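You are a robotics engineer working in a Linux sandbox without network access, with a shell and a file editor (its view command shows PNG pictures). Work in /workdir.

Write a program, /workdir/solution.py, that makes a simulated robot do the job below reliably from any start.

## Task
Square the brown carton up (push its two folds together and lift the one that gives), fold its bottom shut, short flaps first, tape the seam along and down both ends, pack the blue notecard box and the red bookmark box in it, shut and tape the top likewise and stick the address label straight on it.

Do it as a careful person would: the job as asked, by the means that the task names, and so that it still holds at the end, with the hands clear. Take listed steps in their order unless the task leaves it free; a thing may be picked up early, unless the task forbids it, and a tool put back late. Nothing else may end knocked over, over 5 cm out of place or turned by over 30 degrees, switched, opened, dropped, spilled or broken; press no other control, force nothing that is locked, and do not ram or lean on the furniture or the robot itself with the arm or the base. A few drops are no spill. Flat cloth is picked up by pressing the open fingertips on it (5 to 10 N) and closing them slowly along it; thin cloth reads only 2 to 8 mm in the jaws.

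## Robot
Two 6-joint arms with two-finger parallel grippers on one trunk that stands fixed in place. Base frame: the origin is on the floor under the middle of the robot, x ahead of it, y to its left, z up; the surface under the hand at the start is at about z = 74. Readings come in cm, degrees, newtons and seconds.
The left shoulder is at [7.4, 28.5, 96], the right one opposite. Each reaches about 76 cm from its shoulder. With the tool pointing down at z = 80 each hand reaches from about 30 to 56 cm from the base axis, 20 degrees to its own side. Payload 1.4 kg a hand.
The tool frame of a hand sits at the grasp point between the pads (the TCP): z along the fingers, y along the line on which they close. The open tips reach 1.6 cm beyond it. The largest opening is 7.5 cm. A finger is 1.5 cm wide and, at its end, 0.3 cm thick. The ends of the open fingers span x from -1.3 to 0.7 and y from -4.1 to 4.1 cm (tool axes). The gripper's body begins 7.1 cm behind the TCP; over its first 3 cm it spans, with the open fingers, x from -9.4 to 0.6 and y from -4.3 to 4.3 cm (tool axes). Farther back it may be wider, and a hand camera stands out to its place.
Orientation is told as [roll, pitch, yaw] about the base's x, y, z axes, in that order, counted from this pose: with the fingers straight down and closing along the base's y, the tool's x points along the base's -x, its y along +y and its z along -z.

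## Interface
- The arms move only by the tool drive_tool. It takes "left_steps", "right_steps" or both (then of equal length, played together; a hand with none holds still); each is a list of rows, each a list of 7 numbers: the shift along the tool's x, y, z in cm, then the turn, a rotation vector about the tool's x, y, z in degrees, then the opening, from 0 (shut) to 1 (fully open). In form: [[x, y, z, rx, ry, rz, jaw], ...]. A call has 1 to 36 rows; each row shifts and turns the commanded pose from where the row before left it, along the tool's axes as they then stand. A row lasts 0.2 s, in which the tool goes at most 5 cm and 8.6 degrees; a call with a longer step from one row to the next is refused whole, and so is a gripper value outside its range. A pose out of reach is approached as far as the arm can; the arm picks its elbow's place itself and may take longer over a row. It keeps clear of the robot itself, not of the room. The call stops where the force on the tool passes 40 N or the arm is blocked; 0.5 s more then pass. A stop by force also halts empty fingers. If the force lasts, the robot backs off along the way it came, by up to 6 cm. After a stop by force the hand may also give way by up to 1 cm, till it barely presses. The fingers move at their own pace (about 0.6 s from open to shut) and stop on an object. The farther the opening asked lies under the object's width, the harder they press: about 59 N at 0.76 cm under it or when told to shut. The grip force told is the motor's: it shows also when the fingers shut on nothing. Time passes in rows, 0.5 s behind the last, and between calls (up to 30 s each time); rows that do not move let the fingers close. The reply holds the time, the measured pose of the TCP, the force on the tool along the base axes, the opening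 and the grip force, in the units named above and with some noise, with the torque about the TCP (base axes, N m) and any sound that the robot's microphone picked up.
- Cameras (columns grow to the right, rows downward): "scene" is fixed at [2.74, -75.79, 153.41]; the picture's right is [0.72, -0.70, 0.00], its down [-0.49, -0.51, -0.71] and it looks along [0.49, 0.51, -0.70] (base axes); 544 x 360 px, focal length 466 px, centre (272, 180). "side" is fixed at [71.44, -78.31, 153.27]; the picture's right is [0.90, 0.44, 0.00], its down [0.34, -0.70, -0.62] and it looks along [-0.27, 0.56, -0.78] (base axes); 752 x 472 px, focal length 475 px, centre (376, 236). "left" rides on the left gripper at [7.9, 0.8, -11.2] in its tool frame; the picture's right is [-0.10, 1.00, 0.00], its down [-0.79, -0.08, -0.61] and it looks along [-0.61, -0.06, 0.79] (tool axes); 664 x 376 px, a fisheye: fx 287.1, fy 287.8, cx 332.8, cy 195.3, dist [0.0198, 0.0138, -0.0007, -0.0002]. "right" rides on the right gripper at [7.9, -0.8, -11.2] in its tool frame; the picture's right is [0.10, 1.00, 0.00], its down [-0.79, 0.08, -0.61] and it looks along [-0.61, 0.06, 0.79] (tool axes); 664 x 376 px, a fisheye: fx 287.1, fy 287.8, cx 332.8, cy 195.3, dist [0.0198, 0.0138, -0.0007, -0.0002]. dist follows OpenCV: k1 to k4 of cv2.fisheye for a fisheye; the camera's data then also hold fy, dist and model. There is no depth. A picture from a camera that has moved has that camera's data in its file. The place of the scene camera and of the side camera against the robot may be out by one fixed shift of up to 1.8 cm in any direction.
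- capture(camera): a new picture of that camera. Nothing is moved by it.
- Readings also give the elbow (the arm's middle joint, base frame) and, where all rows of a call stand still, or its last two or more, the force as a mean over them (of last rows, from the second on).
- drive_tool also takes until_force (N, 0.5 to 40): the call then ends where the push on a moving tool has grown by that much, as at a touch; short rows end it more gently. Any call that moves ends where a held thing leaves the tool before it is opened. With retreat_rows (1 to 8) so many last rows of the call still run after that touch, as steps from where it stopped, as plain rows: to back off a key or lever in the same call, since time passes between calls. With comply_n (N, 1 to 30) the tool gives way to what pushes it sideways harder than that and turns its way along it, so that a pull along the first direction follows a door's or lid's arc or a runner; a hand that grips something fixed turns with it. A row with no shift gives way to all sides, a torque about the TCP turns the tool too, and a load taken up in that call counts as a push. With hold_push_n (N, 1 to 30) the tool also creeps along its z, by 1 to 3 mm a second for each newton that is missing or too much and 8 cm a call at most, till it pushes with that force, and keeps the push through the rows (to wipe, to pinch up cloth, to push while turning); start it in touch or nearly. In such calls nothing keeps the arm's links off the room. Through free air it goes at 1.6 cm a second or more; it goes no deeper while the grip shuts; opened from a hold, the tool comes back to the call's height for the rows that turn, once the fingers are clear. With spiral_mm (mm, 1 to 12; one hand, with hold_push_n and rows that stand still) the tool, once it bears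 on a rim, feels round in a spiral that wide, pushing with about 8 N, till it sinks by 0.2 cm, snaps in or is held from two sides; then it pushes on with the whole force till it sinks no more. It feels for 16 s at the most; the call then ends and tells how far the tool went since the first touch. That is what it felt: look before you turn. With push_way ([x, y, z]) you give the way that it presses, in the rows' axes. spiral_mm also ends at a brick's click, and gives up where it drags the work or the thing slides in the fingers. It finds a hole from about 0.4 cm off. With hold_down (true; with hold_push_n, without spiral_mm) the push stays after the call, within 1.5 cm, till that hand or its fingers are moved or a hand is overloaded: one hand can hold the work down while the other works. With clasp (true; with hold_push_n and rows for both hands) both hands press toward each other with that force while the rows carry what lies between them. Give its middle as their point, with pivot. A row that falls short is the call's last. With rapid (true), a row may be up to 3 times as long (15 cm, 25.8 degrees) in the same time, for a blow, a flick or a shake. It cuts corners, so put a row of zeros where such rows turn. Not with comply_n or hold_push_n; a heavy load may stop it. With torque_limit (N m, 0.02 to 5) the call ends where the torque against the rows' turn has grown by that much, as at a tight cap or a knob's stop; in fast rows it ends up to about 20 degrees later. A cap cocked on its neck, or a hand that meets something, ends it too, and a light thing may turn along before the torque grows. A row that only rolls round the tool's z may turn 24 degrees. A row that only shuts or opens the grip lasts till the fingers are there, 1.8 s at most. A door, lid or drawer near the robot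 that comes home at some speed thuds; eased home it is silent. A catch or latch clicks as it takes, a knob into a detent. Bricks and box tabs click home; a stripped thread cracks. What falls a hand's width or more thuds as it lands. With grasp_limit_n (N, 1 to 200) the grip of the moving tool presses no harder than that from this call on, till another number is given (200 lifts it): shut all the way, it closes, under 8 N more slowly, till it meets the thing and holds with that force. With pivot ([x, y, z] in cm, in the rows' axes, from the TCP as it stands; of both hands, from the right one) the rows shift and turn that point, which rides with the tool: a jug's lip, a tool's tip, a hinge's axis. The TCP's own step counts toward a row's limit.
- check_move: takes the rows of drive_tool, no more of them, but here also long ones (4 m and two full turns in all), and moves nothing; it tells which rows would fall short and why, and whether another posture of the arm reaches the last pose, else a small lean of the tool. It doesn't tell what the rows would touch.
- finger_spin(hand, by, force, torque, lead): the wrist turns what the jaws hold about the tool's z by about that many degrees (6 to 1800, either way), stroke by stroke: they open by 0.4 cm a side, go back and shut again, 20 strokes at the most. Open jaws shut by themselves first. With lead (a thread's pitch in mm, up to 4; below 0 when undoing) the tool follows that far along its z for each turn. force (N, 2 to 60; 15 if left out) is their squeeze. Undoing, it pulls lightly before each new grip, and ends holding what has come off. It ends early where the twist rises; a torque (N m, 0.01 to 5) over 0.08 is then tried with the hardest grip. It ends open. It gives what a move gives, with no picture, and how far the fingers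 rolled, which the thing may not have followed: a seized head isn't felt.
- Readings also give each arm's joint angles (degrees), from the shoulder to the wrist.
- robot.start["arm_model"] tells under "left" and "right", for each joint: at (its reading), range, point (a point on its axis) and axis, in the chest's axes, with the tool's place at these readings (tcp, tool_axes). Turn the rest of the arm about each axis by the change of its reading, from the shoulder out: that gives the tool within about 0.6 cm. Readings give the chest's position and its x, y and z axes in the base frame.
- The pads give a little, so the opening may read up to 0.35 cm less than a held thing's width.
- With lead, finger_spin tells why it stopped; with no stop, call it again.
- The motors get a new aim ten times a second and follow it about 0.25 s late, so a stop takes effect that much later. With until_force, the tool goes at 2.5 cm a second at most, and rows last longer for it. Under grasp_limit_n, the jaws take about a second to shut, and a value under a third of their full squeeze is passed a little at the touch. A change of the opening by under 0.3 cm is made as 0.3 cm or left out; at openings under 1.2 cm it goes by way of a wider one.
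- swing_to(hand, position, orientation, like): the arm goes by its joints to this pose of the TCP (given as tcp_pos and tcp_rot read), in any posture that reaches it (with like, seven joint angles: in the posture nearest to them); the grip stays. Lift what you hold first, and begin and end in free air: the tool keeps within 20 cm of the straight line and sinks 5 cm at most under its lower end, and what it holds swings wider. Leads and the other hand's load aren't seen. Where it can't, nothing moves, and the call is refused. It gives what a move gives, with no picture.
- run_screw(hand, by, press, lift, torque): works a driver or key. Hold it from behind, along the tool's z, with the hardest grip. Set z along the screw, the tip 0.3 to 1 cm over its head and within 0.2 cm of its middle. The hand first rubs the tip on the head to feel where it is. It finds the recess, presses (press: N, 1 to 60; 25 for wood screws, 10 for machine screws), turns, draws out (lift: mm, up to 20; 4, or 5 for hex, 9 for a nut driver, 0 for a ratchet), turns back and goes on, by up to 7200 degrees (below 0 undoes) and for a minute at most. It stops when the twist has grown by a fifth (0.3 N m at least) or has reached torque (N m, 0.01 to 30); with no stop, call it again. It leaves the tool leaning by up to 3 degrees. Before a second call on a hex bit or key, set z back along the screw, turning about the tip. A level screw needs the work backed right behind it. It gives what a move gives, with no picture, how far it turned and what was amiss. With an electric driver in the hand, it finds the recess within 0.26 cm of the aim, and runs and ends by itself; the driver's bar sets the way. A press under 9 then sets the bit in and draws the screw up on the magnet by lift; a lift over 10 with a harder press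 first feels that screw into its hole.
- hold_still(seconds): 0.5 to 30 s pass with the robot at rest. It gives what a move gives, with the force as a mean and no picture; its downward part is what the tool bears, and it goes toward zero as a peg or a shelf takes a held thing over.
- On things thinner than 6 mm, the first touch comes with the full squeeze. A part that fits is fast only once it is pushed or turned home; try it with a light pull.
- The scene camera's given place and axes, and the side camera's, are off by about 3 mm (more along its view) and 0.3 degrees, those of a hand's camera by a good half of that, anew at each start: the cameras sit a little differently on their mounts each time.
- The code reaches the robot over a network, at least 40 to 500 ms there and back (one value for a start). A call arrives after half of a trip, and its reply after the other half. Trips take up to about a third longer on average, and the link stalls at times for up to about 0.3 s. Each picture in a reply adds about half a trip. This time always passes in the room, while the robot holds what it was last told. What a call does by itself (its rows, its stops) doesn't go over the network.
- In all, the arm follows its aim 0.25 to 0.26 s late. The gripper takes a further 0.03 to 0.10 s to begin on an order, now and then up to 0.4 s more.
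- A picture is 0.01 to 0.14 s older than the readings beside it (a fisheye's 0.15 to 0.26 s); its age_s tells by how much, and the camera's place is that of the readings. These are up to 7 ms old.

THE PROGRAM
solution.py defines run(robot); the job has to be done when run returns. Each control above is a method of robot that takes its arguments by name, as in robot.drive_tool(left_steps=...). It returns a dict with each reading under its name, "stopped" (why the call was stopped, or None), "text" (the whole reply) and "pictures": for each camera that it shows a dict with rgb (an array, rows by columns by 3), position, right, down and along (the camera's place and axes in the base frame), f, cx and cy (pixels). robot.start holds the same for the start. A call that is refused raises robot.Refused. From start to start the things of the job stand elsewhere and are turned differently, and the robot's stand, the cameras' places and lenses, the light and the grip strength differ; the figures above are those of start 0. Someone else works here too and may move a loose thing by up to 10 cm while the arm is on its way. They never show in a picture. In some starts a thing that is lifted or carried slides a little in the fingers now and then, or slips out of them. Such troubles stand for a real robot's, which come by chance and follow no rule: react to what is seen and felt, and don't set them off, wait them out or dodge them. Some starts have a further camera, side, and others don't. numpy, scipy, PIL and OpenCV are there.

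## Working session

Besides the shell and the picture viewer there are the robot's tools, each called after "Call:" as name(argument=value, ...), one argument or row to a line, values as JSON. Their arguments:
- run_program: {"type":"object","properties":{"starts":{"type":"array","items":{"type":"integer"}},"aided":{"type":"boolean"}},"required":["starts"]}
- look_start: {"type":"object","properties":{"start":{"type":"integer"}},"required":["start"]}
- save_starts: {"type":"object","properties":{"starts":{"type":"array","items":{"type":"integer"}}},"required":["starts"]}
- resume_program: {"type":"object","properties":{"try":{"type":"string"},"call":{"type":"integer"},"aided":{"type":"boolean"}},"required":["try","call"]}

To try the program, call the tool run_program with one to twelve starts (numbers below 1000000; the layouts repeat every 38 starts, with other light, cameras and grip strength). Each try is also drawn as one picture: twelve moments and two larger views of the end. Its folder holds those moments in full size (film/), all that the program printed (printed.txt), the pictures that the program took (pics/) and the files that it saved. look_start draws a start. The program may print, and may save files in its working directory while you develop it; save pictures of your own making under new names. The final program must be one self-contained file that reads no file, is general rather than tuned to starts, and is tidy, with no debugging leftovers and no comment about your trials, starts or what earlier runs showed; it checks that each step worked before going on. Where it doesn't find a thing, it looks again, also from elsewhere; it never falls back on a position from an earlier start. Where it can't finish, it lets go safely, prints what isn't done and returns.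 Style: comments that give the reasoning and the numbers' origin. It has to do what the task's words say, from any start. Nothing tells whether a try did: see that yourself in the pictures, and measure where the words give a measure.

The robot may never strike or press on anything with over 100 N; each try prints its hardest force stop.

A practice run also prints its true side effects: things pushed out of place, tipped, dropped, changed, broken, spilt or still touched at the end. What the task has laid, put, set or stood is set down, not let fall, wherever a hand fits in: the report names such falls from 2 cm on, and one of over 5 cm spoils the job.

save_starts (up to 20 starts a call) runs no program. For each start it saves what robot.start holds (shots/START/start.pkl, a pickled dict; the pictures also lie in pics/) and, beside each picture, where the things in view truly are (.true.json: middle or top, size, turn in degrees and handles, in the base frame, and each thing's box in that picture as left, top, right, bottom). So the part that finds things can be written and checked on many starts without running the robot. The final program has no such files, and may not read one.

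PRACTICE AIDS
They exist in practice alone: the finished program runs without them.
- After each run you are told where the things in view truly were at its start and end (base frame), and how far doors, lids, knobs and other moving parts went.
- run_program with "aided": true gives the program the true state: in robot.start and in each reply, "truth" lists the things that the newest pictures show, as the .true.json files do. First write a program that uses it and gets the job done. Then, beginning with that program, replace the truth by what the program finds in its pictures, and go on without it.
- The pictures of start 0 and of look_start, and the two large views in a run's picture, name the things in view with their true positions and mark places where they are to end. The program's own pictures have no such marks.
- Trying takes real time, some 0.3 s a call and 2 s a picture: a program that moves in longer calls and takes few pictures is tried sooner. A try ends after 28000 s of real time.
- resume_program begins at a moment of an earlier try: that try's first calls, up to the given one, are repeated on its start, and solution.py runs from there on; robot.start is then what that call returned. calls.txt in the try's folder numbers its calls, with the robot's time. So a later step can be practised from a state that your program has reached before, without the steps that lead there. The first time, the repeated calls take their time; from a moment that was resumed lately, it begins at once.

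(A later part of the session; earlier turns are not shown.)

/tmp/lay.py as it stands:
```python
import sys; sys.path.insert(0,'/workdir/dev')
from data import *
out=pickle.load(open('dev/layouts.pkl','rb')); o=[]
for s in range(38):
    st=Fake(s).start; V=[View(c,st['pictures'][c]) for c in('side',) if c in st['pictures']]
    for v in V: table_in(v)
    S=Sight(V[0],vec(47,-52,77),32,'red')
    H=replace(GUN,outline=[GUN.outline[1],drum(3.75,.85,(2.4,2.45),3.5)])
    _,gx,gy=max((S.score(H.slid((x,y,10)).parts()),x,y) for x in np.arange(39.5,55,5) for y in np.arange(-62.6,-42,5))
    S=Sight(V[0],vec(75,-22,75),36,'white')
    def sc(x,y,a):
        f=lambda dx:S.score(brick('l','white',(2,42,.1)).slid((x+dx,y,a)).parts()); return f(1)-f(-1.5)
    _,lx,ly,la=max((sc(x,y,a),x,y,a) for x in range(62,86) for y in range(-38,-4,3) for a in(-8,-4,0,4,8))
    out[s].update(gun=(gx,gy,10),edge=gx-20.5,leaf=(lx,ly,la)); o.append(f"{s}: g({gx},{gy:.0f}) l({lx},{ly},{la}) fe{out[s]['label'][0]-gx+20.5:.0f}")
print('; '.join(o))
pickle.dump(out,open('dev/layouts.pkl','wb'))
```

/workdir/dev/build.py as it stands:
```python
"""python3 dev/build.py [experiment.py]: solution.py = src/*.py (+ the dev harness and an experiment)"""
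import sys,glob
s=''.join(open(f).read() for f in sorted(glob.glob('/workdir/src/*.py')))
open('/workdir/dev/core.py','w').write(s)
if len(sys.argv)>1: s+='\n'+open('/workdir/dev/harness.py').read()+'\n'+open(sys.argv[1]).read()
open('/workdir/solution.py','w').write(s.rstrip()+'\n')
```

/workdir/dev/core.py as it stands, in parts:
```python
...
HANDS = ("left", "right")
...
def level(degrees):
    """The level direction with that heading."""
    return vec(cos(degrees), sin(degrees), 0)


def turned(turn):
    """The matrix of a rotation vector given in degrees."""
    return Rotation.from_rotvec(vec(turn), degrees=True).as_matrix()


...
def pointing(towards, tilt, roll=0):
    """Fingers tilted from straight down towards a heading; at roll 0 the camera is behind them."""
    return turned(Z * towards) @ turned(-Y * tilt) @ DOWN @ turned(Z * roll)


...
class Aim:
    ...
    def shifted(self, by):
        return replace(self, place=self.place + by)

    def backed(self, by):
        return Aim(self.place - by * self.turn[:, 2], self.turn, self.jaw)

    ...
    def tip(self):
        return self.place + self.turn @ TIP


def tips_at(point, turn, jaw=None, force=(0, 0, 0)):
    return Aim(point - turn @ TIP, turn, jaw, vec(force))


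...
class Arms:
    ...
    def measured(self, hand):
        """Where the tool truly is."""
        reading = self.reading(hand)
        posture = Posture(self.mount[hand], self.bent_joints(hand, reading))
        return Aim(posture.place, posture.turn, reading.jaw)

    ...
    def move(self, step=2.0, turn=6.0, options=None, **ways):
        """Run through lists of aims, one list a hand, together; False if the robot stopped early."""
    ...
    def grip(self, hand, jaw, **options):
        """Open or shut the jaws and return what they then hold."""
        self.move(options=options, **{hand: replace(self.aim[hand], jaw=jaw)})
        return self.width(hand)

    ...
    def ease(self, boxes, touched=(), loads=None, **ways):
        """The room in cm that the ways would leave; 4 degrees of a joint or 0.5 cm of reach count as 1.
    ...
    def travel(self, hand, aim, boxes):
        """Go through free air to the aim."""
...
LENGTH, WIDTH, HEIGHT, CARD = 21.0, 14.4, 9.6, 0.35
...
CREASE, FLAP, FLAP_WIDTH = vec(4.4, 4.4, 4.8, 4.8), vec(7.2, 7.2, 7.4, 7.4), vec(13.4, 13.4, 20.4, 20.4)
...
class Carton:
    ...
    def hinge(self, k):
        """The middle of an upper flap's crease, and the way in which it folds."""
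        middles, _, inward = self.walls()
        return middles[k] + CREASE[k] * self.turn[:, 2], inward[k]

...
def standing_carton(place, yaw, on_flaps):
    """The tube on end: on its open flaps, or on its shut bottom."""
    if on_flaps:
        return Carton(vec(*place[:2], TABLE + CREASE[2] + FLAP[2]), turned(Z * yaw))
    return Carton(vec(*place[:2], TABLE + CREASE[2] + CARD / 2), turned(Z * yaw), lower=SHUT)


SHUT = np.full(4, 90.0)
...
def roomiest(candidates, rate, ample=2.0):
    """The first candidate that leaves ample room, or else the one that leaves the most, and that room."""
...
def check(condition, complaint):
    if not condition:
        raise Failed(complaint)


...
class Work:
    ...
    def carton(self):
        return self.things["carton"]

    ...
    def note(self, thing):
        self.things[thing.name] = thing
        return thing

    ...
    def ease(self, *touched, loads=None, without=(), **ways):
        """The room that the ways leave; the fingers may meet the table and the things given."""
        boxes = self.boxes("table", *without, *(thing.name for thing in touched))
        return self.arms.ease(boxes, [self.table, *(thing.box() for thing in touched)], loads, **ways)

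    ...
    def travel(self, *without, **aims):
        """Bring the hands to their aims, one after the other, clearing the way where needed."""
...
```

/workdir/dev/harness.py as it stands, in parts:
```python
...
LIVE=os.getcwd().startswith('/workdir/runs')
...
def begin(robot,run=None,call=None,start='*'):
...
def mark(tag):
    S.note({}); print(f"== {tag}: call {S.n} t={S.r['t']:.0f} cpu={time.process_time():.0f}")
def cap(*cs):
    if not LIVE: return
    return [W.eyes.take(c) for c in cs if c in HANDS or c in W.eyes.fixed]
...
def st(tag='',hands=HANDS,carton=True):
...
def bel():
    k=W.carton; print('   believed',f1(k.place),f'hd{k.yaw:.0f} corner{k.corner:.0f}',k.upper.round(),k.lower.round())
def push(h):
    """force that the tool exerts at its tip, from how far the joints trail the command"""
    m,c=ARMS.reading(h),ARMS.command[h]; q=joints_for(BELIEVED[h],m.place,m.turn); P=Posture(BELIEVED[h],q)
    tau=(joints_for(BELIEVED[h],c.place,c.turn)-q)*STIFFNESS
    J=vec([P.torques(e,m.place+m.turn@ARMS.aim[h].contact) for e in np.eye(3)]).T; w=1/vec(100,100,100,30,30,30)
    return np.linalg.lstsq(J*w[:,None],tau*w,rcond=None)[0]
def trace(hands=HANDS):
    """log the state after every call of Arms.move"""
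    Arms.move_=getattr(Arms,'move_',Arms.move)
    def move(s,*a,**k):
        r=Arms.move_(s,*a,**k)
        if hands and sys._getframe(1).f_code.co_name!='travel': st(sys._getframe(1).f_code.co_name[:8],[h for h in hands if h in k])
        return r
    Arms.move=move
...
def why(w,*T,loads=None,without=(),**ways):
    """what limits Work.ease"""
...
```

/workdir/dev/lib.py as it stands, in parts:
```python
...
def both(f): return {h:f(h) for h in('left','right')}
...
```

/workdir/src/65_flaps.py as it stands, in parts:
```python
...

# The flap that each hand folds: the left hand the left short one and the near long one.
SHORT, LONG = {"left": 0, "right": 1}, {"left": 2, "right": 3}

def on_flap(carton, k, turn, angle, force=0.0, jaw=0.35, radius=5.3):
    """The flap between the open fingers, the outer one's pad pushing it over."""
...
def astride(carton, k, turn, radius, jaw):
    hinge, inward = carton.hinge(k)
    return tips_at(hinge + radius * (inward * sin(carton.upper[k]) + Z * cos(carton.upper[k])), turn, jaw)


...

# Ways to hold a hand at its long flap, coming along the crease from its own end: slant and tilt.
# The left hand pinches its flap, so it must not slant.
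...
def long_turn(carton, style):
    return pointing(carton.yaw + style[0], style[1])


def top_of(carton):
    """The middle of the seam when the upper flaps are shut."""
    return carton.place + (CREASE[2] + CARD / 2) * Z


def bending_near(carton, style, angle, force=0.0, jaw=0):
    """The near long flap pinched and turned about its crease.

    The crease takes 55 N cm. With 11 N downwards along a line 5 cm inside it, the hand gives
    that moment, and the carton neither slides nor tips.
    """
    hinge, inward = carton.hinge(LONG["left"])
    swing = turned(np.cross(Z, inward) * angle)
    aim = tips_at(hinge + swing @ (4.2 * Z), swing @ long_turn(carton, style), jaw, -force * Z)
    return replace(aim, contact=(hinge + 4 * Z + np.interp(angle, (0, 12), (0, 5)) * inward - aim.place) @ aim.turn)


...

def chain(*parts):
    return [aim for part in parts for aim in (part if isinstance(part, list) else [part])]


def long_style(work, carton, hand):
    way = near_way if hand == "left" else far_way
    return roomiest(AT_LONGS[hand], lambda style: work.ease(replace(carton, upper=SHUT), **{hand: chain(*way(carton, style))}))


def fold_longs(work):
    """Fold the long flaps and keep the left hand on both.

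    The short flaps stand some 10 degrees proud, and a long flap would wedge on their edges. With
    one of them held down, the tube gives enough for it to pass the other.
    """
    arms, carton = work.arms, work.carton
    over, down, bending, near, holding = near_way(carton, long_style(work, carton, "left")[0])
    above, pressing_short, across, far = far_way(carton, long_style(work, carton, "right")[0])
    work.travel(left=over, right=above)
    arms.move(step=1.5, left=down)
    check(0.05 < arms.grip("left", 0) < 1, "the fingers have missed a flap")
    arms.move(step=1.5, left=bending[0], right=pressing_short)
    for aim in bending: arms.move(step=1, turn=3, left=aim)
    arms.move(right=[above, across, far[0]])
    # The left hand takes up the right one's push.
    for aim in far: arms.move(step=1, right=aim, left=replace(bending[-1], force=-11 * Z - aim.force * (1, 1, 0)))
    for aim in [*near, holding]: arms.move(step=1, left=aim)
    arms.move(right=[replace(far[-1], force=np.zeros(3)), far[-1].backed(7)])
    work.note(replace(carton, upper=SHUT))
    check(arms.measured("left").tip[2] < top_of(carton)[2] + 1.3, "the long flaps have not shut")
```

```bash
cd /workdir; cat dev/mock.py; cat dev/lay.py; ./lg 40 2>/dev/null | tail -40; ls runs/040*; ls runs/046*
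```

```text
"""dry run of solution.py without physics: python3 dev/mock.py LAYOUT... [-v]   (a resumed experiment ignores LAYOUT)"""
import sys,runpy,pickle,os,io,contextlib,traceback,time; sys.path.insert(0,'/workdir/dev')
import numpy as np, lib
from scipy.spatial.transform import Rotation as Ro
class Refused(Exception): pass
class Mock:
    Refused=Refused
    def __init__(s,n):
        s.start=pickle.load(open(f'/workdir/shots/{n}/start.pkl','rb')); s.r=dict(s.start); s.n=s.rows=s.pics=0
        s.cmd={h:(np.array(s.r[h+'_tcp_pos']),lib.rpy2R(s.r[h+'_tcp_rot'])) for h in('left','right')}
    def resume(s,r,command):
        s.start={**s.start,**r}; s.r=dict(s.start); s.cmd={h:(a.place,a.turn) for h,a in command.items()}
    def rep(s):
        s.n+=1; s.r=dict(s.r); s.r['t']+=1
        for h,(p,R) in s.cmd.items(): s.r[h+'_tcp_pos']=list(p); s.r[h+'_tcp_rot']=list(lib.R2rpy(R))
        s.r['stopped']=None; return s.r
    def drive_tool(s,left_steps=None,right_steps=None,**kw):
        s.rows+=len(left_steps or right_steps)
        assert not(left_steps and right_steps) or len(left_steps)==len(right_steps)
        for h,rows in(('left',left_steps),('right',right_steps)):
            if rows is None: continue
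            assert 1<=len(rows)<=36
            p,R=s.cmd[h]
            for r in rows:
                r=np.array(r); assert np.linalg.norm(r[:3])<=5 and np.linalg.norm(r[3:6])<=8.6 and 0<=r[6]<=1,r
                p=p+R@r[:3]; R=R@Ro.from_rotvec(r[3:6],degrees=True).as_matrix()
            s.r[h+'_grip_width']=7.5*r[6]; s.cmd[h]=(p,R)
        return s.rep()
    def hold_still(s,seconds): return s.rep()
os.makedirs('/tmp/mock',exist_ok=True); os.chdir('/tmp/mock')
args=[a for a in sys.argv[1:] if a!='-v']
for n in(range(38) if args==['all'] else map(int,args or ['0'])):
    G={'__name__':'sol'}; sys.modules['sol']=type(sys)('sol'); exec(compile(open('/workdir/solution.py').read(),'/workdir/solution.py','exec'),G); g=type('g',(),G); m=Mock(n); W=G['Work']
    def survey(w):
        L=pickle.load(open('/workdir/dev/layouts.pkl','rb'))[n]; laid=G['laid']
        lo,hi=np.array((L['edge'],-78,64.)),np.array((95.7,max(L['gun'][1]+94,L['blue'][1]+8,L['red'][1]+8),74)); w.table=G['Box']((lo+hi)/2,np.eye(3),(hi-lo)/2)
        w.note(G['leaflet_at'](laid(G['LEAFLET_FOOT'],*L['leaf'])))
        for t,k in((G['GUN'],'gun'),(G['GOODS'][0],'blue'),(G['GOODS'][1],'red'),(G['LABEL'],'label')): w.note(laid(t,*L[k]))
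        w.note(G['feeder_under'](w.things['label'])); w.note(G['lying_carton'](L['carton'][:2],L['carton'][2],G['FLAT'])); w.rest('left','right')
    def picture(s,*c): m.pics+=len(c); return []
    G['survey']=survey; W.picture=picture; W.fit=lambda s,t,*a,**k:t; check=G['check']; choose=G['choose']; notes=[]
    G['check']=lambda ok,why: check(ok,why) if 'no room' in why else None
    def spy(what,c,rate,*a,**k):
        t=time.time(); r=choose(what,c,rate,*a,**k); e=rate(r)
        if e<min(1.5,k.get('ample',9)) or time.time()-t>5: notes.append(f'{what}={e:.1f}/{time.time()-t:.0f}s')
        return r
    G['choose']=spy; G['MOCK']=True; t=time.time(); out=io.StringIO(); res='ok'
    with contextlib.redirect_stdout(sys.stdout if '-v' in sys.argv else out):
        try: G['run'](m)
        except Exception as e: res=f'{type(e).__name__} {e} @'+'>'.join(f'{f.name}:{f.lineno}' for f in traceback.extract_tb(e.__traceback__)[1:] if 'solution' in f.filename)
    say=[l for l in out.getvalue().splitlines() if l.startswith(('Not done','Trying','>'))]
    print(n,res,f'{m.n}c {m.rows}r {m.pics}p {time.time()-t:.0f}s',*notes,*say)
import sys; sys.path.insert(0,'/workdir/dev')
from data import *
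def mk(s):
    L=pickle.load(open('/workdir/dev/layouts.pkl','rb'))[s]; w=Work(Fake(s)); e=L['edge']
    lo,hi=vec(e,-78,64),vec(95.7,max(L['gun'][1]+94,L['blue'][1]+8,L['red'][1]+8),74); w.table=Box((lo+hi)/2,np.eye(3),(hi-lo)/2)
    w.note(leaflet_at(laid(LEAFLET_FOOT,*L['leaf'])))
    for t,k in((GUN,'gun'),(GOODS[0],'blue'),(GOODS[1],'red'),(LABEL,'label')): w.note(laid(t,*L[k]))
    w.note(feeder_under(w.things['label'])); w.note(lying_carton(L['carton'][:2],L['carton'][2],FLAT)); return w
if __name__=='__main__':
  for s in(0,1,12,22):
    w=mk(s); g=w.things[GUN.name]; print(s,g.place,'home',ease_of_grip(w,'right',g,CARRYING)); del w.things['carton']
    for y in(-64,-58,-52):
        print(y,' '.join(f"{yaw}/{x}:{min(ease_of_grip(w,'right',p,TAPING),9):.0f},{ease_of_grip(w,'right',p,CARRYING):.0f},{w.gap_round(p):.0f}" for yaw in(25,35,45,55) for x in(12,18) for p in[laid(g,w.edge+x,y,yaw)]))
 c[44.1 -11.9 86.1] hd102 dz0.00 th90 sh88 B:82,81,-2,-2 T:0,-0,-1,1 L[42.6 -7.0 94.0] e[-0.1 -0.0 -0.4] F[-1.4 0.3 -0.3] w2.7 R[44.8 -16.6 94.3] e[-0.1 0.1 -0.2] F[-0.4 0.4 0.1] w2.7
L0 c[43.1 -11.8 86.1] hd102 dz0.00 th90 sh88 B:82,81,1,1 T:0,-0,-0,1 L[37.3 -13.2 97.1] e[-0.6 -0.1 0.1] F[-0.3 0.7 -0.2] w2.7 R[50.9 -10.4 97.0] e[0.5 -0.0 -0.0] F[2.8 -0.3 1.0] w2.7
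L8 [5.6 -0.2 -1.5] [-4.7 -0.9 -0.6] c[43.6 -11.5 86.1] hd97 dz0.00 th90 sh91 B:82,81,12,14 T:0,-0,-0,1
L12 [8.2 -0.3 -2.4] [-7.2 -1.4 -1.4] c[43.6 -11.4 86.1] hd97 dz0.00 th90 sh90 B:82,82,20,21 T:0,-0,-0,1
L18 [9.3 -0.1 -3.9] [-8.8 -2.1 -2.5] c[43.6 -11.4 86.1] hd97 dz0.00 th90 sh90 B:82,82,21,21 T:0,-0,-0,1
L25 [10.9 -0.4 -6.0] [-10.2 -2.8 -3.7] c[43.5 -11.4 86.1] hd97 dz0.00 th90 sh90 B:82,82,22,22 T:0,-0,0,0
L30 [12.0 -0.7 -7.8] [-11.3 -3.3 -5.1] c[43.5 -11.4 86.1] hd97 dz0.00 th90 sh90 B:82,82,24,23 T:0,-0,1,-0
L35 [13.4 -0.4 -10.2] [-12.7 -3.9 -7.1] c[43.5 -11.4 86.1] hd97 dz0.00 th90 sh90 B:83,83,26,26 T:0,-0,1,-0
L35 [12.5 1.7 -8.4] [-12.1 -3.5 -7.0] c[43.0 -11.5 86.1] hd95 dz0.00 th90 sh90 B:87,87,48,54 T:0,-0,2,-1
calls.txt
film
film.png
log.txt
pics
printed.txt
replies.pkl
solution.py
calls.txt
film
film.png
log.txt
pics
printed.txt
replies.pkl
solution.py
```

```bash
cd /workdir; python3 - <<'E'
import re
s=open('src/65_flaps.py').read()
i=s.index('def bending_near'); j=s.index('def chain')
s=s[:i]+'''def on_long(carton, hand, turn, angle, force, jaw=0, along=4, radius=5.5):
    """The outer pad on that hand's long flap, so far from the middle towards the hand's own end."""
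    aim = on_flap(carton, LONG[hand], turn, angle, force, jaw, radius)
    return aim.shifted(along * level(carton.yaw) * (1 if hand == "left" else -1))


def near_way(carton, style):
    """The left hand's aims: over its flap, astride it, bending it pinched, pushing it shut."""
    (hinge, inward), turn = carton.hinge(LONG["left"]), long_turn(carton, style)

    def rolled(angle):
        return turned(np.cross(Z, inward) * angle) @ turn

    # The crease takes 50 N cm. With 9 N downwards along a line 5.5 cm inside it, the pinching hand
    # gives that moment, and the carton neither slides nor tips.
    bending = []
    for angle in range(0, 43, 7):
        aim = on_long(carton, "left", rolled(angle), angle, 0, along=2)
        line = hinge + 2 * level(carton.yaw) + min(5.5, angle / 3) * inward
        bending.append(replace(aim, force=-9 * Z, contact=(line - aim.place) @ aim.turn))
    shutting = [on_long(carton, "left", rolled(roll), angle, force, jaw, along)
                for roll, angle, force, jaw, along in ((42, 42, 9, 0, 2), (36, 48, 9, 0.3, 2), (24, 60, 9, 0.35, 2),
                                                       (12, 75, 8, 0.35, 2), (0, 90, 8, 0.35, 2), (0, 90, 9, 0, 2))]
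    over = replace(bending[0], jaw=0.6, force=np.zeros(3))
    return over.shifted(4 * Z), over, bending, shutting


def far_way(carton, style):
    """The right hand's aims: over its short flap, on it, behind its long flap, pushing that shut."""
    turn = long_turn(carton, style)
    spot = top_of(carton) - 5.5 * level(carton.yaw) - 1.5 * carton.hinge(LONG["right"])[1]
    behind = on_long(carton, "right", turn, -30, 0)
    shutting = [on_long(carton, "right", turn, angle, force)
                for angle, force in ((8, 5), (20, 8), (35, 9), (50, 9), (65, 8), (80, 8), (90, 8))]
    return tips_at(spot + 9 * Z, turn, 0), tips_at(spot - Z, turn, 0, -1.5 * Z), [behind.shifted(4 * Z), behind], shutting


def across_seam(carton, style, force):
    """One finger on each long flap, on the half of the seam that is taped last."""
    return tips_at(top_of(carton) + 3 * level(carton.yaw), long_turn(carton, style), 0.35, -force * Z)


'''+s[j:]
i=s.index('    over, down, bending, near, holding')
s=s[:i]+'''    style = long_style(work, carton, "left")[0]
    over, down, bending, near = near_way(carton, style)
    above, pressing_short, behind, far = far_way(carton, long_style(work, carton, "right")[0])
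    work.travel(left=over, right=above)
    arms.move(step=1.5, left=down)
    check(0.05 < arms.grip("left", 0) < 1, "the fingers have missed a flap")
    arms.move(step=1.5, left=bending[0], right=pressing_short)
    for aim in bending: arms.move(step=1, turn=3, left=aim, right=pressing_short)
    arms.move(right=[above, *behind])
    # Each hand in turn takes up the other one's push.
    for aim in near: arms.move(step=1, turn=4, left=aim, right=replace(far[0], force=-0.8 * aim.force * (1, 1, 0)))
    for aim in far: arms.move(step=1, right=aim, left=replace(near[-1], force=-9 * Z - aim.force * (1, 1, 0)))
    arms.move(step=1, left=[replace(near[-1], force=-4 * Z), across_seam(carton, style, 4), across_seam(carton, style, 9)])
    arms.move(right=[replace(far[-1], force=np.zeros(3)), far[-1].backed(7)])
    work.note(replace(carton, upper=SHUT))
    check(arms.measured("left").tip[2] < top_of(carton)[2] + 1.3, "the long flaps have not shut")
'''
open('src/65_flaps.py','w').write(s)
E
cat > x/e.py <<'E'
def run(robot):
    w=begin(robot,60,178); trace(); c=w.carton
    sl,sr=[long_style(w,c,h)[0] for h in HANDS]; print('>',sl,sr)
    a,b=near_way(c,sl),far_way(c,sr)
    print('>',why(w,replace(c,upper=SHUT),left=a[2],right=b[1]),why(w,replace(c,upper=SHUT),left=a[3],right=b[3][0]),why(w,replace(c,upper=SHUT),left=a[3][-1],right=b[3]))
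    fold_longs(w); cap('scene'); bel(); st(); mark('longs')
E
python3 dev/build.py x/e.py; python3 dev/mock.py 18
```

```text
18 ok 28c 144r 0p 0s > (180, 50) (-40, 50) > rb23~carton@0:6.3 twin@3:7.1 twin@0:6.3 lb23~carton@1:7.3 twin@6:6.2 rb17~carton@6:6.4
```

Call:
resume_program(
  try="060_start18",
  call=178,
  aided=true,
)

```text
start 18: the program ran to its end; ended at 394 s after 29 calls; force stops 0; side effects: order carton left bottom is still touched; order carton back bottom is still touched; picture: runs/063_start18/film.png
truly, at the start (base frame, cm): brown carton middle [45.7, -18.2, 74.2], turned 1.0 degrees; blue notecard box middle [44.0, 5.3, 75.6], turned -154.0 degrees; brown carton inside top [45.8, -22.4, 81.6], turned 1.0 degrees; red bookmark box middle [40.8, 20.9, 75.3], turned 110.0 degrees; address label middle [59.3, 10.5, 81.5], turned -69.0 degrees; brown carton left wall middle [42.4, -18.3, 74.8], turned to 2.0 degrees (shut 90.0, open 0.0); brown carton left top flap middle [42.3, -10.2, 74.8], turned to 0.0 degrees (shut 90.0, open 0.0); brown carton left bottom flap middle [42.6, -26.4, 74.8], turned to 0.0 degrees (shut 90.0, open 0.0); brown carton front top flap middle [45.5, -9.7, 74.2], turned to 0.0 degrees (shut 90.0, open 0.0); brown carton front bottom flap middle [45.9, -26.7, 74.2], turned to 0.0 degrees (shut 90.0, open 0.0); label feeder middle [62.5, 11.8, 77.7], turned -69.0 degrees; brown carton back top flap middle [60.0, -9.4, 75.1], turned to 0.0 degrees (shut 90.0, open 0.0); brown carton back wall middle [60.2, -17.9, 75.1], turned to 178.0 degrees (shut 90.0, open 0.0); brown carton back bottom flap middle [60.3, -26.4, 75.1], turned to 0.0 degrees (shut 90.0, open 0.0); brown carton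 right top flap middle [63.3, -9.8, 74.4], turned to -0.0 degrees (shut 90.0, open 0.0); red tape gun middle [49.5, -47.6, 76.9], turned 10.0 degrees
truly, at the end (base frame, cm): brown carton middle [27.5, -10.4, 85.8], turned -87.0 degrees; blue notecard box middle [52.6, 28.5, 75.6], turned -180.0 degrees; brown carton inside top [34.8, -10.1, 90.2], turned -87.0 degrees; red bookmark box middle [40.8, 20.9, 75.3], turned 110.0 degrees; address label middle [59.3, 10.5, 81.5], turned -69.0 degrees; brown carton left bottom flap middle [34.4, -2.9, 88.5], turned to 119.6 degrees (shut 90.0, open 0.0); brown carton back wall middle [42.4, -10.4, 86.1], turned to 92.7 degrees (shut 90.0, open 0.0); brown carton left wall middle [34.5, 0.3, 85.9], turned to 87.2 degrees (shut 90.0, open 0.0); brown carton front bottom flap middle [29.9, -10.3, 93.3], turned to 43.9 degrees (shut 90.0, open 0.0); brown carton back bottom flap middle [42.3, -10.4, 94.7], turned to -2.4 degrees (shut 90.0, open 0.0); brown carton right bottom flap middle [35.3, -17.4, 90.8], turned to 84.1 degrees (shut 90.0, open 0.0); brown carton back top flap middle [42.7, -10.4, 77.6], turned to -1.2 degrees (shut 90.0, open 0.0); brown carton left top flap middle [34.7, 0.3, 77.8], turned to 0.3 degrees (shut 90.0, open 0.0); brown carton right wall middle [35.4, -21.1, 86.0], turned to 87.2 degrees (shut 90.0, open 0.0); brown carton front top flap middle [27.8, -10.4, 77.3], turned to 1.1 degrees (shut 90.0, open 0.0); brown carton right top flap middle [35.6, -21.1, 77.8], turned to -0.0 degrees (shut 90.0, open 0.0)
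truly, parts that move: brown carton left wall turns from 90 (shut) to 0 (open) degrees: 2 at the start, 2 to 92.6 on the way, 87.2 at the end; brown carton left top flap turns from 90 (shut) to 0 (open) degrees: 0 at the start, 0 to 0.3 on the way, 0.3 at the end; brown carton left bottom flap turns from 90 (shut) to 0 (open) degrees: 0 at the start, 0 to 119.6 on the way, 119.6 at the end; brown carton front top flap turns from 90 (shut) to 0 (open) degrees: 0 at the start, -1.7 to 9.1 on the way, 1.1 at the end; brown carton front bottom flap turns from 90 (shut) to 0 (open) degrees: 0 at the start, 0 to 90.3 on the way, 43.9 at the end; brown carton back top flap turns from 90 (shut) to 0 (open) degrees: 0 at the start, -7.2 to 3.6 on the way, -1.2 at the end; brown carton back wall turns from 90 (shut) to 0 (open) degrees: 178 at the start, 87.4 to 178 on the way, 92.7 at the end; brown carton back bottom flap turns from 90 (shut) to 0 (open) degrees: 0 at the start, -7.9 to 18.8 on the way, -2.4 at the end
```

```bash
cd /workdir; ./lg | cut -c1-200
```

```text
> (180, 50) (-40, 50)
> rb23~carton@0:6.3 twin@3:7.1 twin@0:6.3 lb23~carton@1:7.3 twin@6:6.2 rb17~carton@6:6.4
#181 fold_lon c[41.9 -13.8 86.1] hd118 dz0.00 th90 sh87 B:85,79,1,-8 T:0,0,0,1 L e[0.1 -0.1 0.1] F[-0.1 0.0 -0.1] w4.5
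#182 grip c[42.0 -13.7 86.2] hd118 dz-0.00 th90 sh87 B:85,79,0,-8 T:0,0,0,1 L e[0.0 -0.2 0.0] F[-0.2 0.5 0.4] w0.2
#183 fold_lon c[42.0 -13.7 86.1] hd119 dz0.00 th90 sh87 B:79,100,0,-8 T:0,0,0,1 L e[0.2 -0.1 0.1] F[-0.5 0.6 -8.8] w0.2 R e[-0.0 0.1 0.1] F[0.0 -0.1 -1.5] w0.0
#184 fold_lon c[42.0 -13.7 86.1] hd119 dz0.00 th90 sh87 B:79,100,0,-8 T:0,0,0,1 L e[0.2 -0.1 0.1] F[-0.5 0.6 -8.8] w0.2 R e[-0.0 0.1 0.1] F[0.1 -0.0 -1.6] w0.0
#185 fold_lon c[42.0 -13.6 86.2] hd118 dz0.00 th90 sh88 B:79,100,7,-8 T:0,0,0,1 L e[0.1 -0.1 0.0] F[-0.5 0.5 -8.8] w0.2 R e[-0.0 0.1 0.1] F[0.1 -0.0 -1.6] w0.0
#186 fold_lon c[41.8 -13.5 86.2] hd118 dz-0.00 th90 sh90 B:79,100,13,-8 T:0,0,1,0 L e[0.1 -0.2 0.1] F[-0.4 0.5 -8.8] w0.2 R e[0.0 0.1 0.1] F[-0.0 -0.1 -1.5] w0.0
#187 fold_lon c[41.4 -13.7 86.2] hd117 dz-0.00 th90 sh91 B:80,100,20,-8 T:0,0,3,-1 L e[-0.3 -0.4 0.1] F[-0.2 1.0 -8.6] w0.2 R e[0.4 0.1 0.1] F[-0.7 -0.4 -1.2] w0.0
#188 fold_lon c[40.8 -14.0 86.2] hd116 dz-0.00 th90 sh92 B:80,100,28,-8 T:0,0,6,-1 L e[-0.8 -0.6 0.0] F[0.2 1.8 -8.3] w0.2 R e[0.5 0.1 0.2] F[-1.0 -0.6 -1.1] w0.0
#189 fold_lon c[40.4 -14.1 86.2] hd115 dz-0.01 th90 sh93 B:81,101,35,-8 T:0,0,8,-1 L e[-1.2 -0.8 0.0] F[0.6 2.6 -8.0] w0.2 R e[0.8 0.2 0.2] F[-1.5 -0.9 -0.9] w0.0
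#190 fold_lon c[40.1 -14.3 86.2] hd114 dz-0.01 th90 sh93 B:83,101,43,-8 T:0,0,9,-1 L e[-1.5 -0.9 -0.1] F[0.9 3.7 -7.6] w0.2 R e[1.0 0.2 0.3] F[-2.0 -1.2 -0.7] w0.0
#191 fold_lon c[40.4 -13.9 86.1] hd115 dz0.00 th90 sh92 B:84,88,43,-8 T:0,0,2,2 R e[0.1 0.3 0.1] F[-0.3 -0.6 0.3] w0.0
#192 fold_lon c[40.9 -13.6 86.1] hd116 dz0.00 th90 sh91 B:85,88,44,19 T:0,0,-2,4 L e[-0.5 -0.2 -0.2] F[6.3 4.7 -5.8] w0.2 R e[-0.5 0.2 -0.1] F[-3.9 -2.8 -0.0] w0.0
#193 fold_lon c[41.7 -12.9 86.1] hd109 dz0.00 th90 sh92 B:86,89,59,18 T:0,0,-1,3 L e[0.7 0.6 -0.7] F[4.0 2.2 -6.0] w2.3 R e[-0.2 0.2 0.1] F[-4.0 -2.7 -0.2] w0.0
#194 fold_lon c[41.8 -12.7 86.1] hd108 dz0.00 th90 sh92 B:89,89,81,16 T:0,0,-1,3 L e[0.7 0.5 -1.4] F[2.1 3.7 -5.0] w2.6 R e[-0.1 0.3 0.3] F[-3.1 -2.2 -0.4] w0.0
#195 fold_lon c[41.3 -12.9 86.1] hd107 dz0.00 th90 sh92 B:90,90,90,10 T:0,0,2,-0 L e[1.2 1.1 -0.8] F[-0.3 0.6 -6.4] w2.6 R e[0.1 0.5 0.5] F[-1.8 -1.6 -0.5] w0.0
#196 fold_lon c[41.3 -12.9 86.1] hd107 dz0.00 th90 sh92 B:90,90,90,7 T:0,0,2,-0 L e[0.4 -0.6 0.6] F[-0.9 1.5 -7.7] w2.6 R e[0.6 0.5 0.6] F[-1.1 -1.1 -0.4] w0.0
#197 fold_lon c[41.0 -13.0 86.1] hd107 dz0.00 th90 sh92 B:90,90,90,5 T:0,0,4,-2 L e[1.4 0.1 0.5] F[-2.4 0.8 -8.3] w0.0 R e[0.6 0.5 0.6] F[-1.1 -1.1 -0.4] w0.0
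#198 fold_lon c[37.6 -12.1 86.1] hd109 dz0.00 th90 sh92 B:109,90,87,5 T:0,0,2,-1 L e[0.9 3.2 -3.7] F[0.0 2.1 -3.1] w0.0 R e[-1.8 -0.0 -0.2] F[-1.2 -1.1 -1.6] w0.0
#199 fold_lon c[37.2 -11.9 86.1] hd106 dz0.00 th90 sh92 B:110,90,86,5 T:0,0,2,-0 L e[1.1 3.6 -3.8] F[1.8 3.0 -3.0] w0.0 R e[-1.4 0.2 -0.0] F[-4.3 -3.1 -3.5] w0.0
#200 fold_lon c[37.0 -12.0 86.1] hd106 dz0.00 th90 sh92 B:110,90,86,5 T:0,0,3,-2 L e[0.9 3.4 -3.9] F[1.8 3.1 -2.9] w0.0 R e[-0.4 0.7 0.7] F[-5.7 -4.1 -6.6] w0.0
#201 fold_lon c[36.9 -12.0 86.1] hd105 dz0.00 th90 sh92 B:110,90,86,5 T:0,0,4,-4 L e[0.8 3.4 -3.8] F[0.8 2.1 -3.2] w0.0 R e[0.5 1.1 1.7] F[-5.1 -3.8 -9.9] w0.0
#202 fold_lon c[36.7 -12.1 86.1] hd106 dz0.00 th90 sh92 B:110,90,85,5 T:0,0,5,-4 L e[0.5 3.2 -3.8] F[-0.7 0.9 -3.4] w0.0 R e[1.1 1.6 3.0] F[-2.8 -2.6 -12.8] w0.0
#203 fold_lon c[36.6 -12.1 86.1] hd105 dz0.00 th90 sh92 B:110,90,85,4 T:0,0,6,-5 L e[0.1 3.0 -3.8] F[-1.8 0.1 -3.7] w0.0 R e[1.8 1.8 4.3] F[-0.5 -0.9 -15.8] w0.0
#204 fold_lon c[36.1 -12.3 86.1] hd107 dz0.00 th90 sh91 B:111,89,85,2 T:0,0,5,-7 L e[-0.7 2.7 -4.0] F[-1.8 -0.2 -3.7] w0.0 R e[2.6 1.8 4.9] F[0.5 0.2 -16.6] w0.0
#205 fold_lon c[35.7 -12.1 86.1] hd108 dz0.00 th90 sh87 B:118,85,50,-0 T:0,-0,1,-7 L e[-2.5 1.4 -4.9] F[-1.1 3.9 -0.1] w2.6
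#206 fold_lon c[35.5 -10.6 86.0] hd92 dz0.00 th88 sh87 B:120,84,44,-2 T:0,-0,1,-1 R e[-0.2 0.7 0.4] F[0.0 -1.4 -0.4] w0.0
   believed [41.8 -13.7 86.2] hd118 corner93 [90. 90. 90. 90.] [0. 0. 0. 0.]
#207  c[35.5 -10.6 86.0] hd92 dz-0.00 th88 sh87 B:120,84,44,-2 T:0,-0,1,-1 L e[-2.6 2.1 -5.2] F[-0.5 2.2 -1.0] w2.6 R e[-0.2 0.7 0.4] F[0.0 -1.4 -0.4] w0.0
== longs: call 207 t=394 cpu=1
```

```bash
cd /workdir; python3 - <<'E'
s=open('src/65_flaps.py').read()
i=s.index('# Ways to hold a hand at its long flap')
s=s[:i]+'''# Ways to hold the hands at the long flaps, each coming along the creases from its own end:
# the slant against the creases, and the tilt. The left hand pinches its flap, so it must not slant.
AT_LONGS = {"left": [(180, 65), (180, 55), (180, 75)], "right": list(product((-10, -25, -40), (35, 25, 45)))}


def long_turn(carton, style):
    return pointing(carton.yaw + style[0], style[1])


def top_of(carton):
    """The middle of the seam when the upper flaps are shut."""
    return carton.place + (CREASE[2] + CARD / 2) * Z


def bending_far(carton, style, angle, jaw=0):
    """The far flap pinched at its left end and turned about its crease.

    The crease takes 50 N cm. With 9 N downwards along a line 5.5 cm inside it, the hand gives
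    that moment, and the carton neither slides nor tips.
    """
    hinge, inward = carton.hinge(FAR)
    hinge, swing = hinge + 7.8 * level(carton.yaw), turned(np.cross(Z, inward) * angle)
    aim = tips_at(hinge + swing @ (4.8 * Z), swing @ long_turn(carton, style), jaw, -9 * Z * (jaw == 0))
    return replace(aim, contact=(hinge + min(5.5, angle / 3) * inward - aim.place) @ aim.turn)


def far_way(carton, style):
    """The left hand's aims: off its flap, astride it, bending it, drawing off."""
    d, on, last = level(carton.yaw), bending_far(carton, style, 0, 0.5), bending_far(carton, style, 76, 0.18)
    return [on.shifted(3 * d + 3 * Z), on], [bending_far(carton, style, angle) for angle in np.linspace(0, 78, 9)], \\
        [last.shifted(0.4 * Z), last.shifted(0.4 * Z + 5 * d)]


def on_both_shorts(carton, tilt):
    """Fully open, the fingers just span the gap between the two short flaps."""
    on = tips_at(top_of(carton) + 1.5 * level(carton.yaw + 90) - 0.9 * Z, pointing(carton.yaw - 90, tilt), 1, -2 * Z)
    return [on.backed(10), on.backed(3), on]


def near_way(carton, style):
    """The right hand's aims: over its flap, astride it, and pushing it shut."""
    turn, along = long_turn(carton, style), 1.5 * level(carton.yaw)
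    steps = ((0, 2), (10, 6), (20, 8), (35, 8.5), (50, 8.5), (65, 8), (78, 8))
    return [astride(carton, NEAR, turn, radius, 0.6).shifted(along) for radius in (9.5, 5.8)], \\
        [on_flap(carton, NEAR, turn, angle, force, 0.4, 5.8).shifted(along) for angle, force in steps]


def across_seam(carton, style, along, force):
    """One finger on each long flap."""
    return tips_at(top_of(carton) + along * level(carton.yaw), long_turn(carton, style), 0.4, -force * Z)


def chain(*parts):
    return [aim for part in parts for aim in (part if isinstance(part, list) else [part])]


def long_style(work, carton, hand):
    way = far_way if hand == "left" else near_way
    return roomiest(AT_LONGS[hand], lambda style: work.ease(replace(carton, upper=SHUT), **{hand: chain(*way(carton, style))}))


def fold_longs(work):
    """Fold the long flaps and keep the left hand on both.

    The short flaps stand some 10 degrees proud, and a long flap would wedge on their edges. So
    they are held down until the far flap lies on them.
    """
    arms, carton = work.arms, work.carton
    left, right = (long_style(work, carton, hand)[0] for hand in HANDS)
    (taking, bending, leaving), (over, shutting) = far_way(carton, left), near_way(carton, right)
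    holding = on_both_shorts(carton, 25)
    work.travel(left=taking[0], right=holding[0])
    arms.move(step=1.5, left=taking[1])
    check(0.05 < arms.grip("left", 0) < 1, "the fingers have missed a flap")
    arms.move(step=1.5, right=holding)
    for aim in bending[:6]: arms.move(step=1, turn=3, left=aim, right=holding[-1])
    arms.move(right=[holding[0], over[0]])
    for aim in bending[6:]: arms.move(step=1, turn=3, left=aim)
    arms.move(step=1.5, right=over[1])
    # The left hand takes up the right one's push, which would turn the carton.
    for aim in shutting:
        against = -aim.force * (1, 1, 0)
        arms.move(step=1, right=aim, left=replace(bending[-1], force=bending[-1].force + against))
    arms.move(step=1, right=across_seam(carton, right, 1.5, 8))
    for aim in leaving: arms.move(step=1, left=aim)
    arms.move(step=1, right=across_seam(carton, right, 1.5, 12))
    work.note(replace(carton, upper=SHUT))
'''
s=s.replace('''# The flap that each hand folds: the left hand the left short one and the near long one.
SHORT, LONG = {"left": 0, "right": 1}, {"left": 2, "right": 3}''','''# The flaps, with the carton's length pointing to the robot's left.
SHORT, NEAR, FAR = {"left": 0, "right": 1}, 2, 3''')
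open('src/65_flaps.py','w').write(s)
E
cat > x/e.py <<'E'
def run(robot):
    w=begin(robot,60,178); trace(); c=w.carton
    if not LIVE:
      for on in (True,False):
        for p in ((42,-14,120),(42,-22,120),(46,-20,120),(38,-14,120)):
            k=standing_carton(p[:2],p[2],on); K=replace(k,upper=SHUT)
            print(on,p,[(s[1],why(w,K,left=chain(*far_way(k,s))).split()[0]) for s in AT_LONGS['left']],[(t,why(w,K,right=on_both_shorts(k,t)).split()[0]) for t in(10,25)])
            print('     ',[(s,why(w,K,right=chain(*near_way(k,s))).split()[0]) for s in AT_LONGS['right'][:6]])
    sl,sr=[long_style(w,c,h)[0] for h in HANDS]; print('>',sl,sr)
    a,b=far_way(c,sl),near_way(c,sr)
    print('>',why(w,replace(c,upper=SHUT),left=a[1],right=on_both_shorts(c,25)[-1]),why(w,replace(c,upper=SHUT),left=a[1][-1],right=b[1]))
    fold_longs(w); cap('scene'); bel(); st(); mark('longs')
    w.arms.move(step=1,right=[across_seam(c,sr,1.5,0),across_seam(c,sr,1.5,0).shifted(9*Z)]); st()
E
python3 dev/build.py x/e.py; python3 dev/mock.py 18 -v | grep -v '^#'
```

```text
True (42, -14, 120) [(65, 'lJ4=-74@12:3.4'), (55, 'lb20~carton@10:3.1'), (75, 'lJ4=-83@12:1.3')] [(10, 'rJ4=78@0:2.5'), (25, 'rJ4=56@0:8.0')]
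      [((-10, 35), 'rJ4=89@0:-0.2'), ((-10, 25), 'rJ4=86@0:0.4'), ((-10, 45), 'rJ4=93@0:-1.2'), ((-25, 35), 'rJ4=77@0:2.7'), ((-25, 25), 'rJ4=79@0:2.3'), ((-25, 45), 'rJ4=77@0:2.8')]
True (42, -22, 120) [(65, 'lb18~carton@10:3.7'), (55, 'lb20~carton@10:3.1'), (75, 'lb9-trunk@12:3.3')] [(10, 'rJ4=77@0:2.8'), (25, 'rJ4=58@0:7.5')]
      [((-10, 35), 'rJ4=98@0:-2.5'), ((-10, 25), 'rJ4=93@0:-1.2'), ((-10, 45), 'rJ4=105@0:-4.1'), ((-25, 35), 'rJ4=88@0:-0.0'), ((-25, 25), 'rJ4=86@0:0.6'), ((-25, 45), 'rJ4=92@0:-1.1')]
True (46, -20, 120) [(65, 'lb18~carton@10:3.7'), (55, 'lb20~carton@10:3.1'), (75, 'lJ4=-72@12:4.0')] [(10, 'rJ4=81@0:1.9'), (25, 'rJ4=57@0:7.6')]
      [((-10, 35), 'rJ4=99@0:-2.7'), ((-10, 25), 'rJ4=94@0:-1.4'), ((-10, 45), 'rJ4=105@0:-4.3'), ((-25, 35), 'rJ4=87@0:0.2'), ((-25, 25), 'rJ4=86@0:0.6'), ((-25, 45), 'rJ4=90@0:-0.5')]
True (38, -14, 120) [(65, 'lb9-trunk@10:2.5'), (55, 'lb20~carton@10:3.1'), (75, 'lJ4=-86@12:0.5')] [(10, 'rJ4=76@0:3.1'), (25, 'rJ4=57@0:7.8')]
      [((-10, 35), 'rJ4=86@0:0.4'), ((-10, 25), 'rJ4=84@0:0.9'), ((-10, 45), 'rJ4=90@0:-0.5'), ((-25, 35), 'rJ4=76@0:3.1'), ((-25, 25), 'rJ4=77@0:2.7'), ((-25, 45), 'rJ4=76@0:3.0')]
False (42, -14, 120) [(65, 'lb9-trunk@12:-2.0'), (55, 'lb9-trunk@12:-2.0'), (75, 'lJ4=-102@12:-3.5')] [(10, 'rJ4=61@0:6.7'), (25, 'rb22~carton@2:8.8')]
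      [((-10, 35), 'rJ4=72@0:4.0'), ((-10, 25), 'rJ4=70@0:4.6'), ((-10, 45), 'rJ4=76@0:2.9'), ((-25, 35), 'rJ4=61@0:6.8'), ((-25, 25), 'rJ4=62@0:6.5'), ((-25, 45), 'rb17~carton@8:6.0')]
False (42, -22, 120) [(65, 'lb9-trunk@12:-1.3'), (55, 'lb9-trunk@12:-1.4'), (75, 'lb9-trunk@12:-0.4')] [(10, 'rJ4=60@0:7.0'), (25, 'rb22~carton@2:8.8')]
      [((-10, 35), 'rJ6=-114@0:0.9'), ((-10, 25), 'rJ4=76@0:3.0'), ((-10, 45), 'rJ6=-124@1:-1.4'), ((-25, 35), 'rJ4=72@0:4.1'), ((-25, 25), 'rJ4=69@0:4.7'), ((-25, 45), 'rJ6=-107@1:2.8')]
False (46, -20, 120) [(65, 'lb9-trunk@12:1.9'), (55, 'lb9-trunk@12:1.6'), (75, 'lJ4=-86@12:0.5')] [(10, 'rJ4=63@0:6.2'), (25, 'rb22~carton@2:8.8')]
      [((-10, 35), 'rJ4=82@0:1.5'), ((-10, 25), 'rJ4=77@0:2.8'), ((-10, 45), 'rJ6=-119@1:-0.2'), ((-25, 35), 'rJ4=70@0:4.4'), ((-25, 25), 'rJ4=69@0:4.8'), ((-25, 45), 'rJ4=74@0:3.6')]
False (38, -14, 120) [(65, 'lb9-trunk@12:-3.7'), (55, 'lb9-trunk@10:-3.3'), (75, 'lJ4=-107@12:-4.8')] [(10, 'rJ4=59@0:7.2'), (25, 'rb17-trunk@2:8.5')]
      [((-10, 35), 'rJ4=70@0:4.6'), ((-10, 25), 'rJ4=68@0:5.1'), ((-10, 45), 'rJ6=-104@0:3.6'), ((-25, 35), 'rJ4=59@0:7.2'), ((-25, 25), 'rJ4=61@0:6.8'), ((-25, 45), 'rb17~carton@8:6.0')]
> (180, 65) (-25, 35)
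> lb18~carton@8:3.2 lb9-trunk@8:3.8 lb18~carton@0:3.2 lb9-trunk@0:3.8
   believed [41.8 -13.7 86.2] hd118 corner93 [90. 90. 90. 90.] [0. 0. 0. 0.]
== longs: call 205 t=375 cpu=1
18 ok 28c 153r 0p 0s
```

Call:
resume_program(
  try="060_start18",
  call=178,
  aided=true,
)

```text
start 18: the program ran to its end; ended at 395 s after 29 calls; force stops 0; side effects: none; picture: runs/064_start18/film.png
truly, at the start (base frame, cm): brown carton middle [45.7, -18.2, 74.2], turned 1.0 degrees; blue notecard box middle [44.0, 5.3, 75.6], turned -154.0 degrees; brown carton inside top [45.8, -22.4, 81.6], turned 1.0 degrees; red bookmark box middle [40.8, 20.9, 75.3], turned 110.0 degrees; address label middle [59.3, 10.5, 81.5], turned -69.0 degrees; brown carton left wall middle [42.4, -18.3, 74.8], turned to 2.0 degrees (shut 90.0, open 0.0); brown carton left top flap middle [42.3, -10.2, 74.8], turned to 0.0 degrees (shut 90.0, open 0.0); brown carton left bottom flap middle [42.6, -26.4, 74.8], turned to 0.0 degrees (shut 90.0, open 0.0); brown carton front top flap middle [45.5, -9.7, 74.2], turned to 0.0 degrees (shut 90.0, open 0.0); brown carton front bottom flap middle [45.9, -26.7, 74.2], turned to 0.0 degrees (shut 90.0, open 0.0); label feeder middle [62.5, 11.8, 77.7], turned -69.0 degrees; brown carton back top flap middle [60.0, -9.4, 75.1], turned to 0.0 degrees (shut 90.0, open 0.0); brown carton back wall middle [60.2, -17.9, 75.1], turned to 178.0 degrees (shut 90.0, open 0.0); brown carton back bottom flap middle [60.3, -26.4, 75.1], turned to 0.0 degrees (shut 90.0, open 0.0); brown carton right top flap middle [63.3, -9.8, 74.4], turned to -0.0 degrees (shut 90.0, open 0.0); red tape gun middle [49.5, -47.6, 76.9], turned 10.0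 degrees
truly, at the end (base frame, cm): brown carton middle [30.8, -17.9, 86.1], turned -66.0 degrees; blue notecard box middle [52.6, 28.5, 75.6], turned -180.0 degrees; brown carton inside top [37.6, -14.9, 90.4], turned -66.0 degrees; red bookmark box middle [40.8, 20.9, 75.3], turned 110.0 degrees; address label middle [59.3, 10.5, 81.5], turned -69.0 degrees; brown carton left bottom flap middle [34.8, -8.5, 90.8], turned to 86.5 degrees (shut 90.0, open 0.0); brown carton left wall middle [33.4, -5.1, 86.1], turned to 89.6 degrees (shut 90.0, open 0.0); brown carton back bottom flap middle [41.9, -13.1, 93.4], turned to 49.5 degrees (shut 90.0, open 0.0); brown carton right bottom flap middle [40.4, -21.4, 90.8], turned to 87.1 degrees (shut 90.0, open 0.0); brown carton front bottom flap middle [29.7, -18.4, 94.4], turned to -19.4 degrees (shut 90.0, open 0.0); brown carton back wall middle [44.4, -12.0, 86.1], turned to 90.4 degrees (shut 90.0, open 0.0); brown carton left top flap middle [33.4, -5.2, 78.0], turned to 0.3 degrees (shut 90.0, open 0.0); brown carton right wall middle [41.9, -24.7, 86.1], turned to 89.6 degrees (shut 90.0, open 0.0); brown carton back top flap middle [44.4, -12.0, 77.6], turned to 0.1 degrees (shut 90.0, open 0.0); brown carton front top flap middle [31.0, -17.8, 77.6], turned to 3.7 degrees (shut 90.0, open 0.0); brown carton right top flap middle [41.9, -24.8, 78.0], turned to 0.0 degrees (shut 90.0, open 0.0)
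truly, parts that move: brown carton left wall turns from 90 (shut) to 0 (open) degrees: 2 at the start, 2 to 90.3 on the way, 89.6 at the end; brown carton left top flap turns from 90 (shut) to 0 (open) degrees: 0 at the start, 0 to 0.3 on the way, 0.3 at the end; brown carton left bottom flap turns from 90 (shut) to 0 (open) degrees: 0 at the start, 0 to 96.4 on the way, 86.5 at the end; brown carton front top flap turns from 90 (shut) to 0 (open) degrees: 0 at the start, -2.6 to 15.3 on the way, 3.7 at the end; brown carton front bottom flap turns from 90 (shut) to 0 (open) degrees: 0 at the start, -39.3 to 1.4 on the way, -19.4 at the end; brown carton back top flap turns from 90 (shut) to 0 (open) degrees: 0 at the start, -0.2 to 2.9 on the way, 0.1 at the end; brown carton back wall turns from 90 (shut) to 0 (open) degrees: 178 at the start, 89.7 to 178 on the way, 90.4 at the end; brown carton back bottom flap turns from 90 (shut) to 0 (open) degrees: 0 at the start, -7.9 to 90.3 on the way, 49.5 at the end
```

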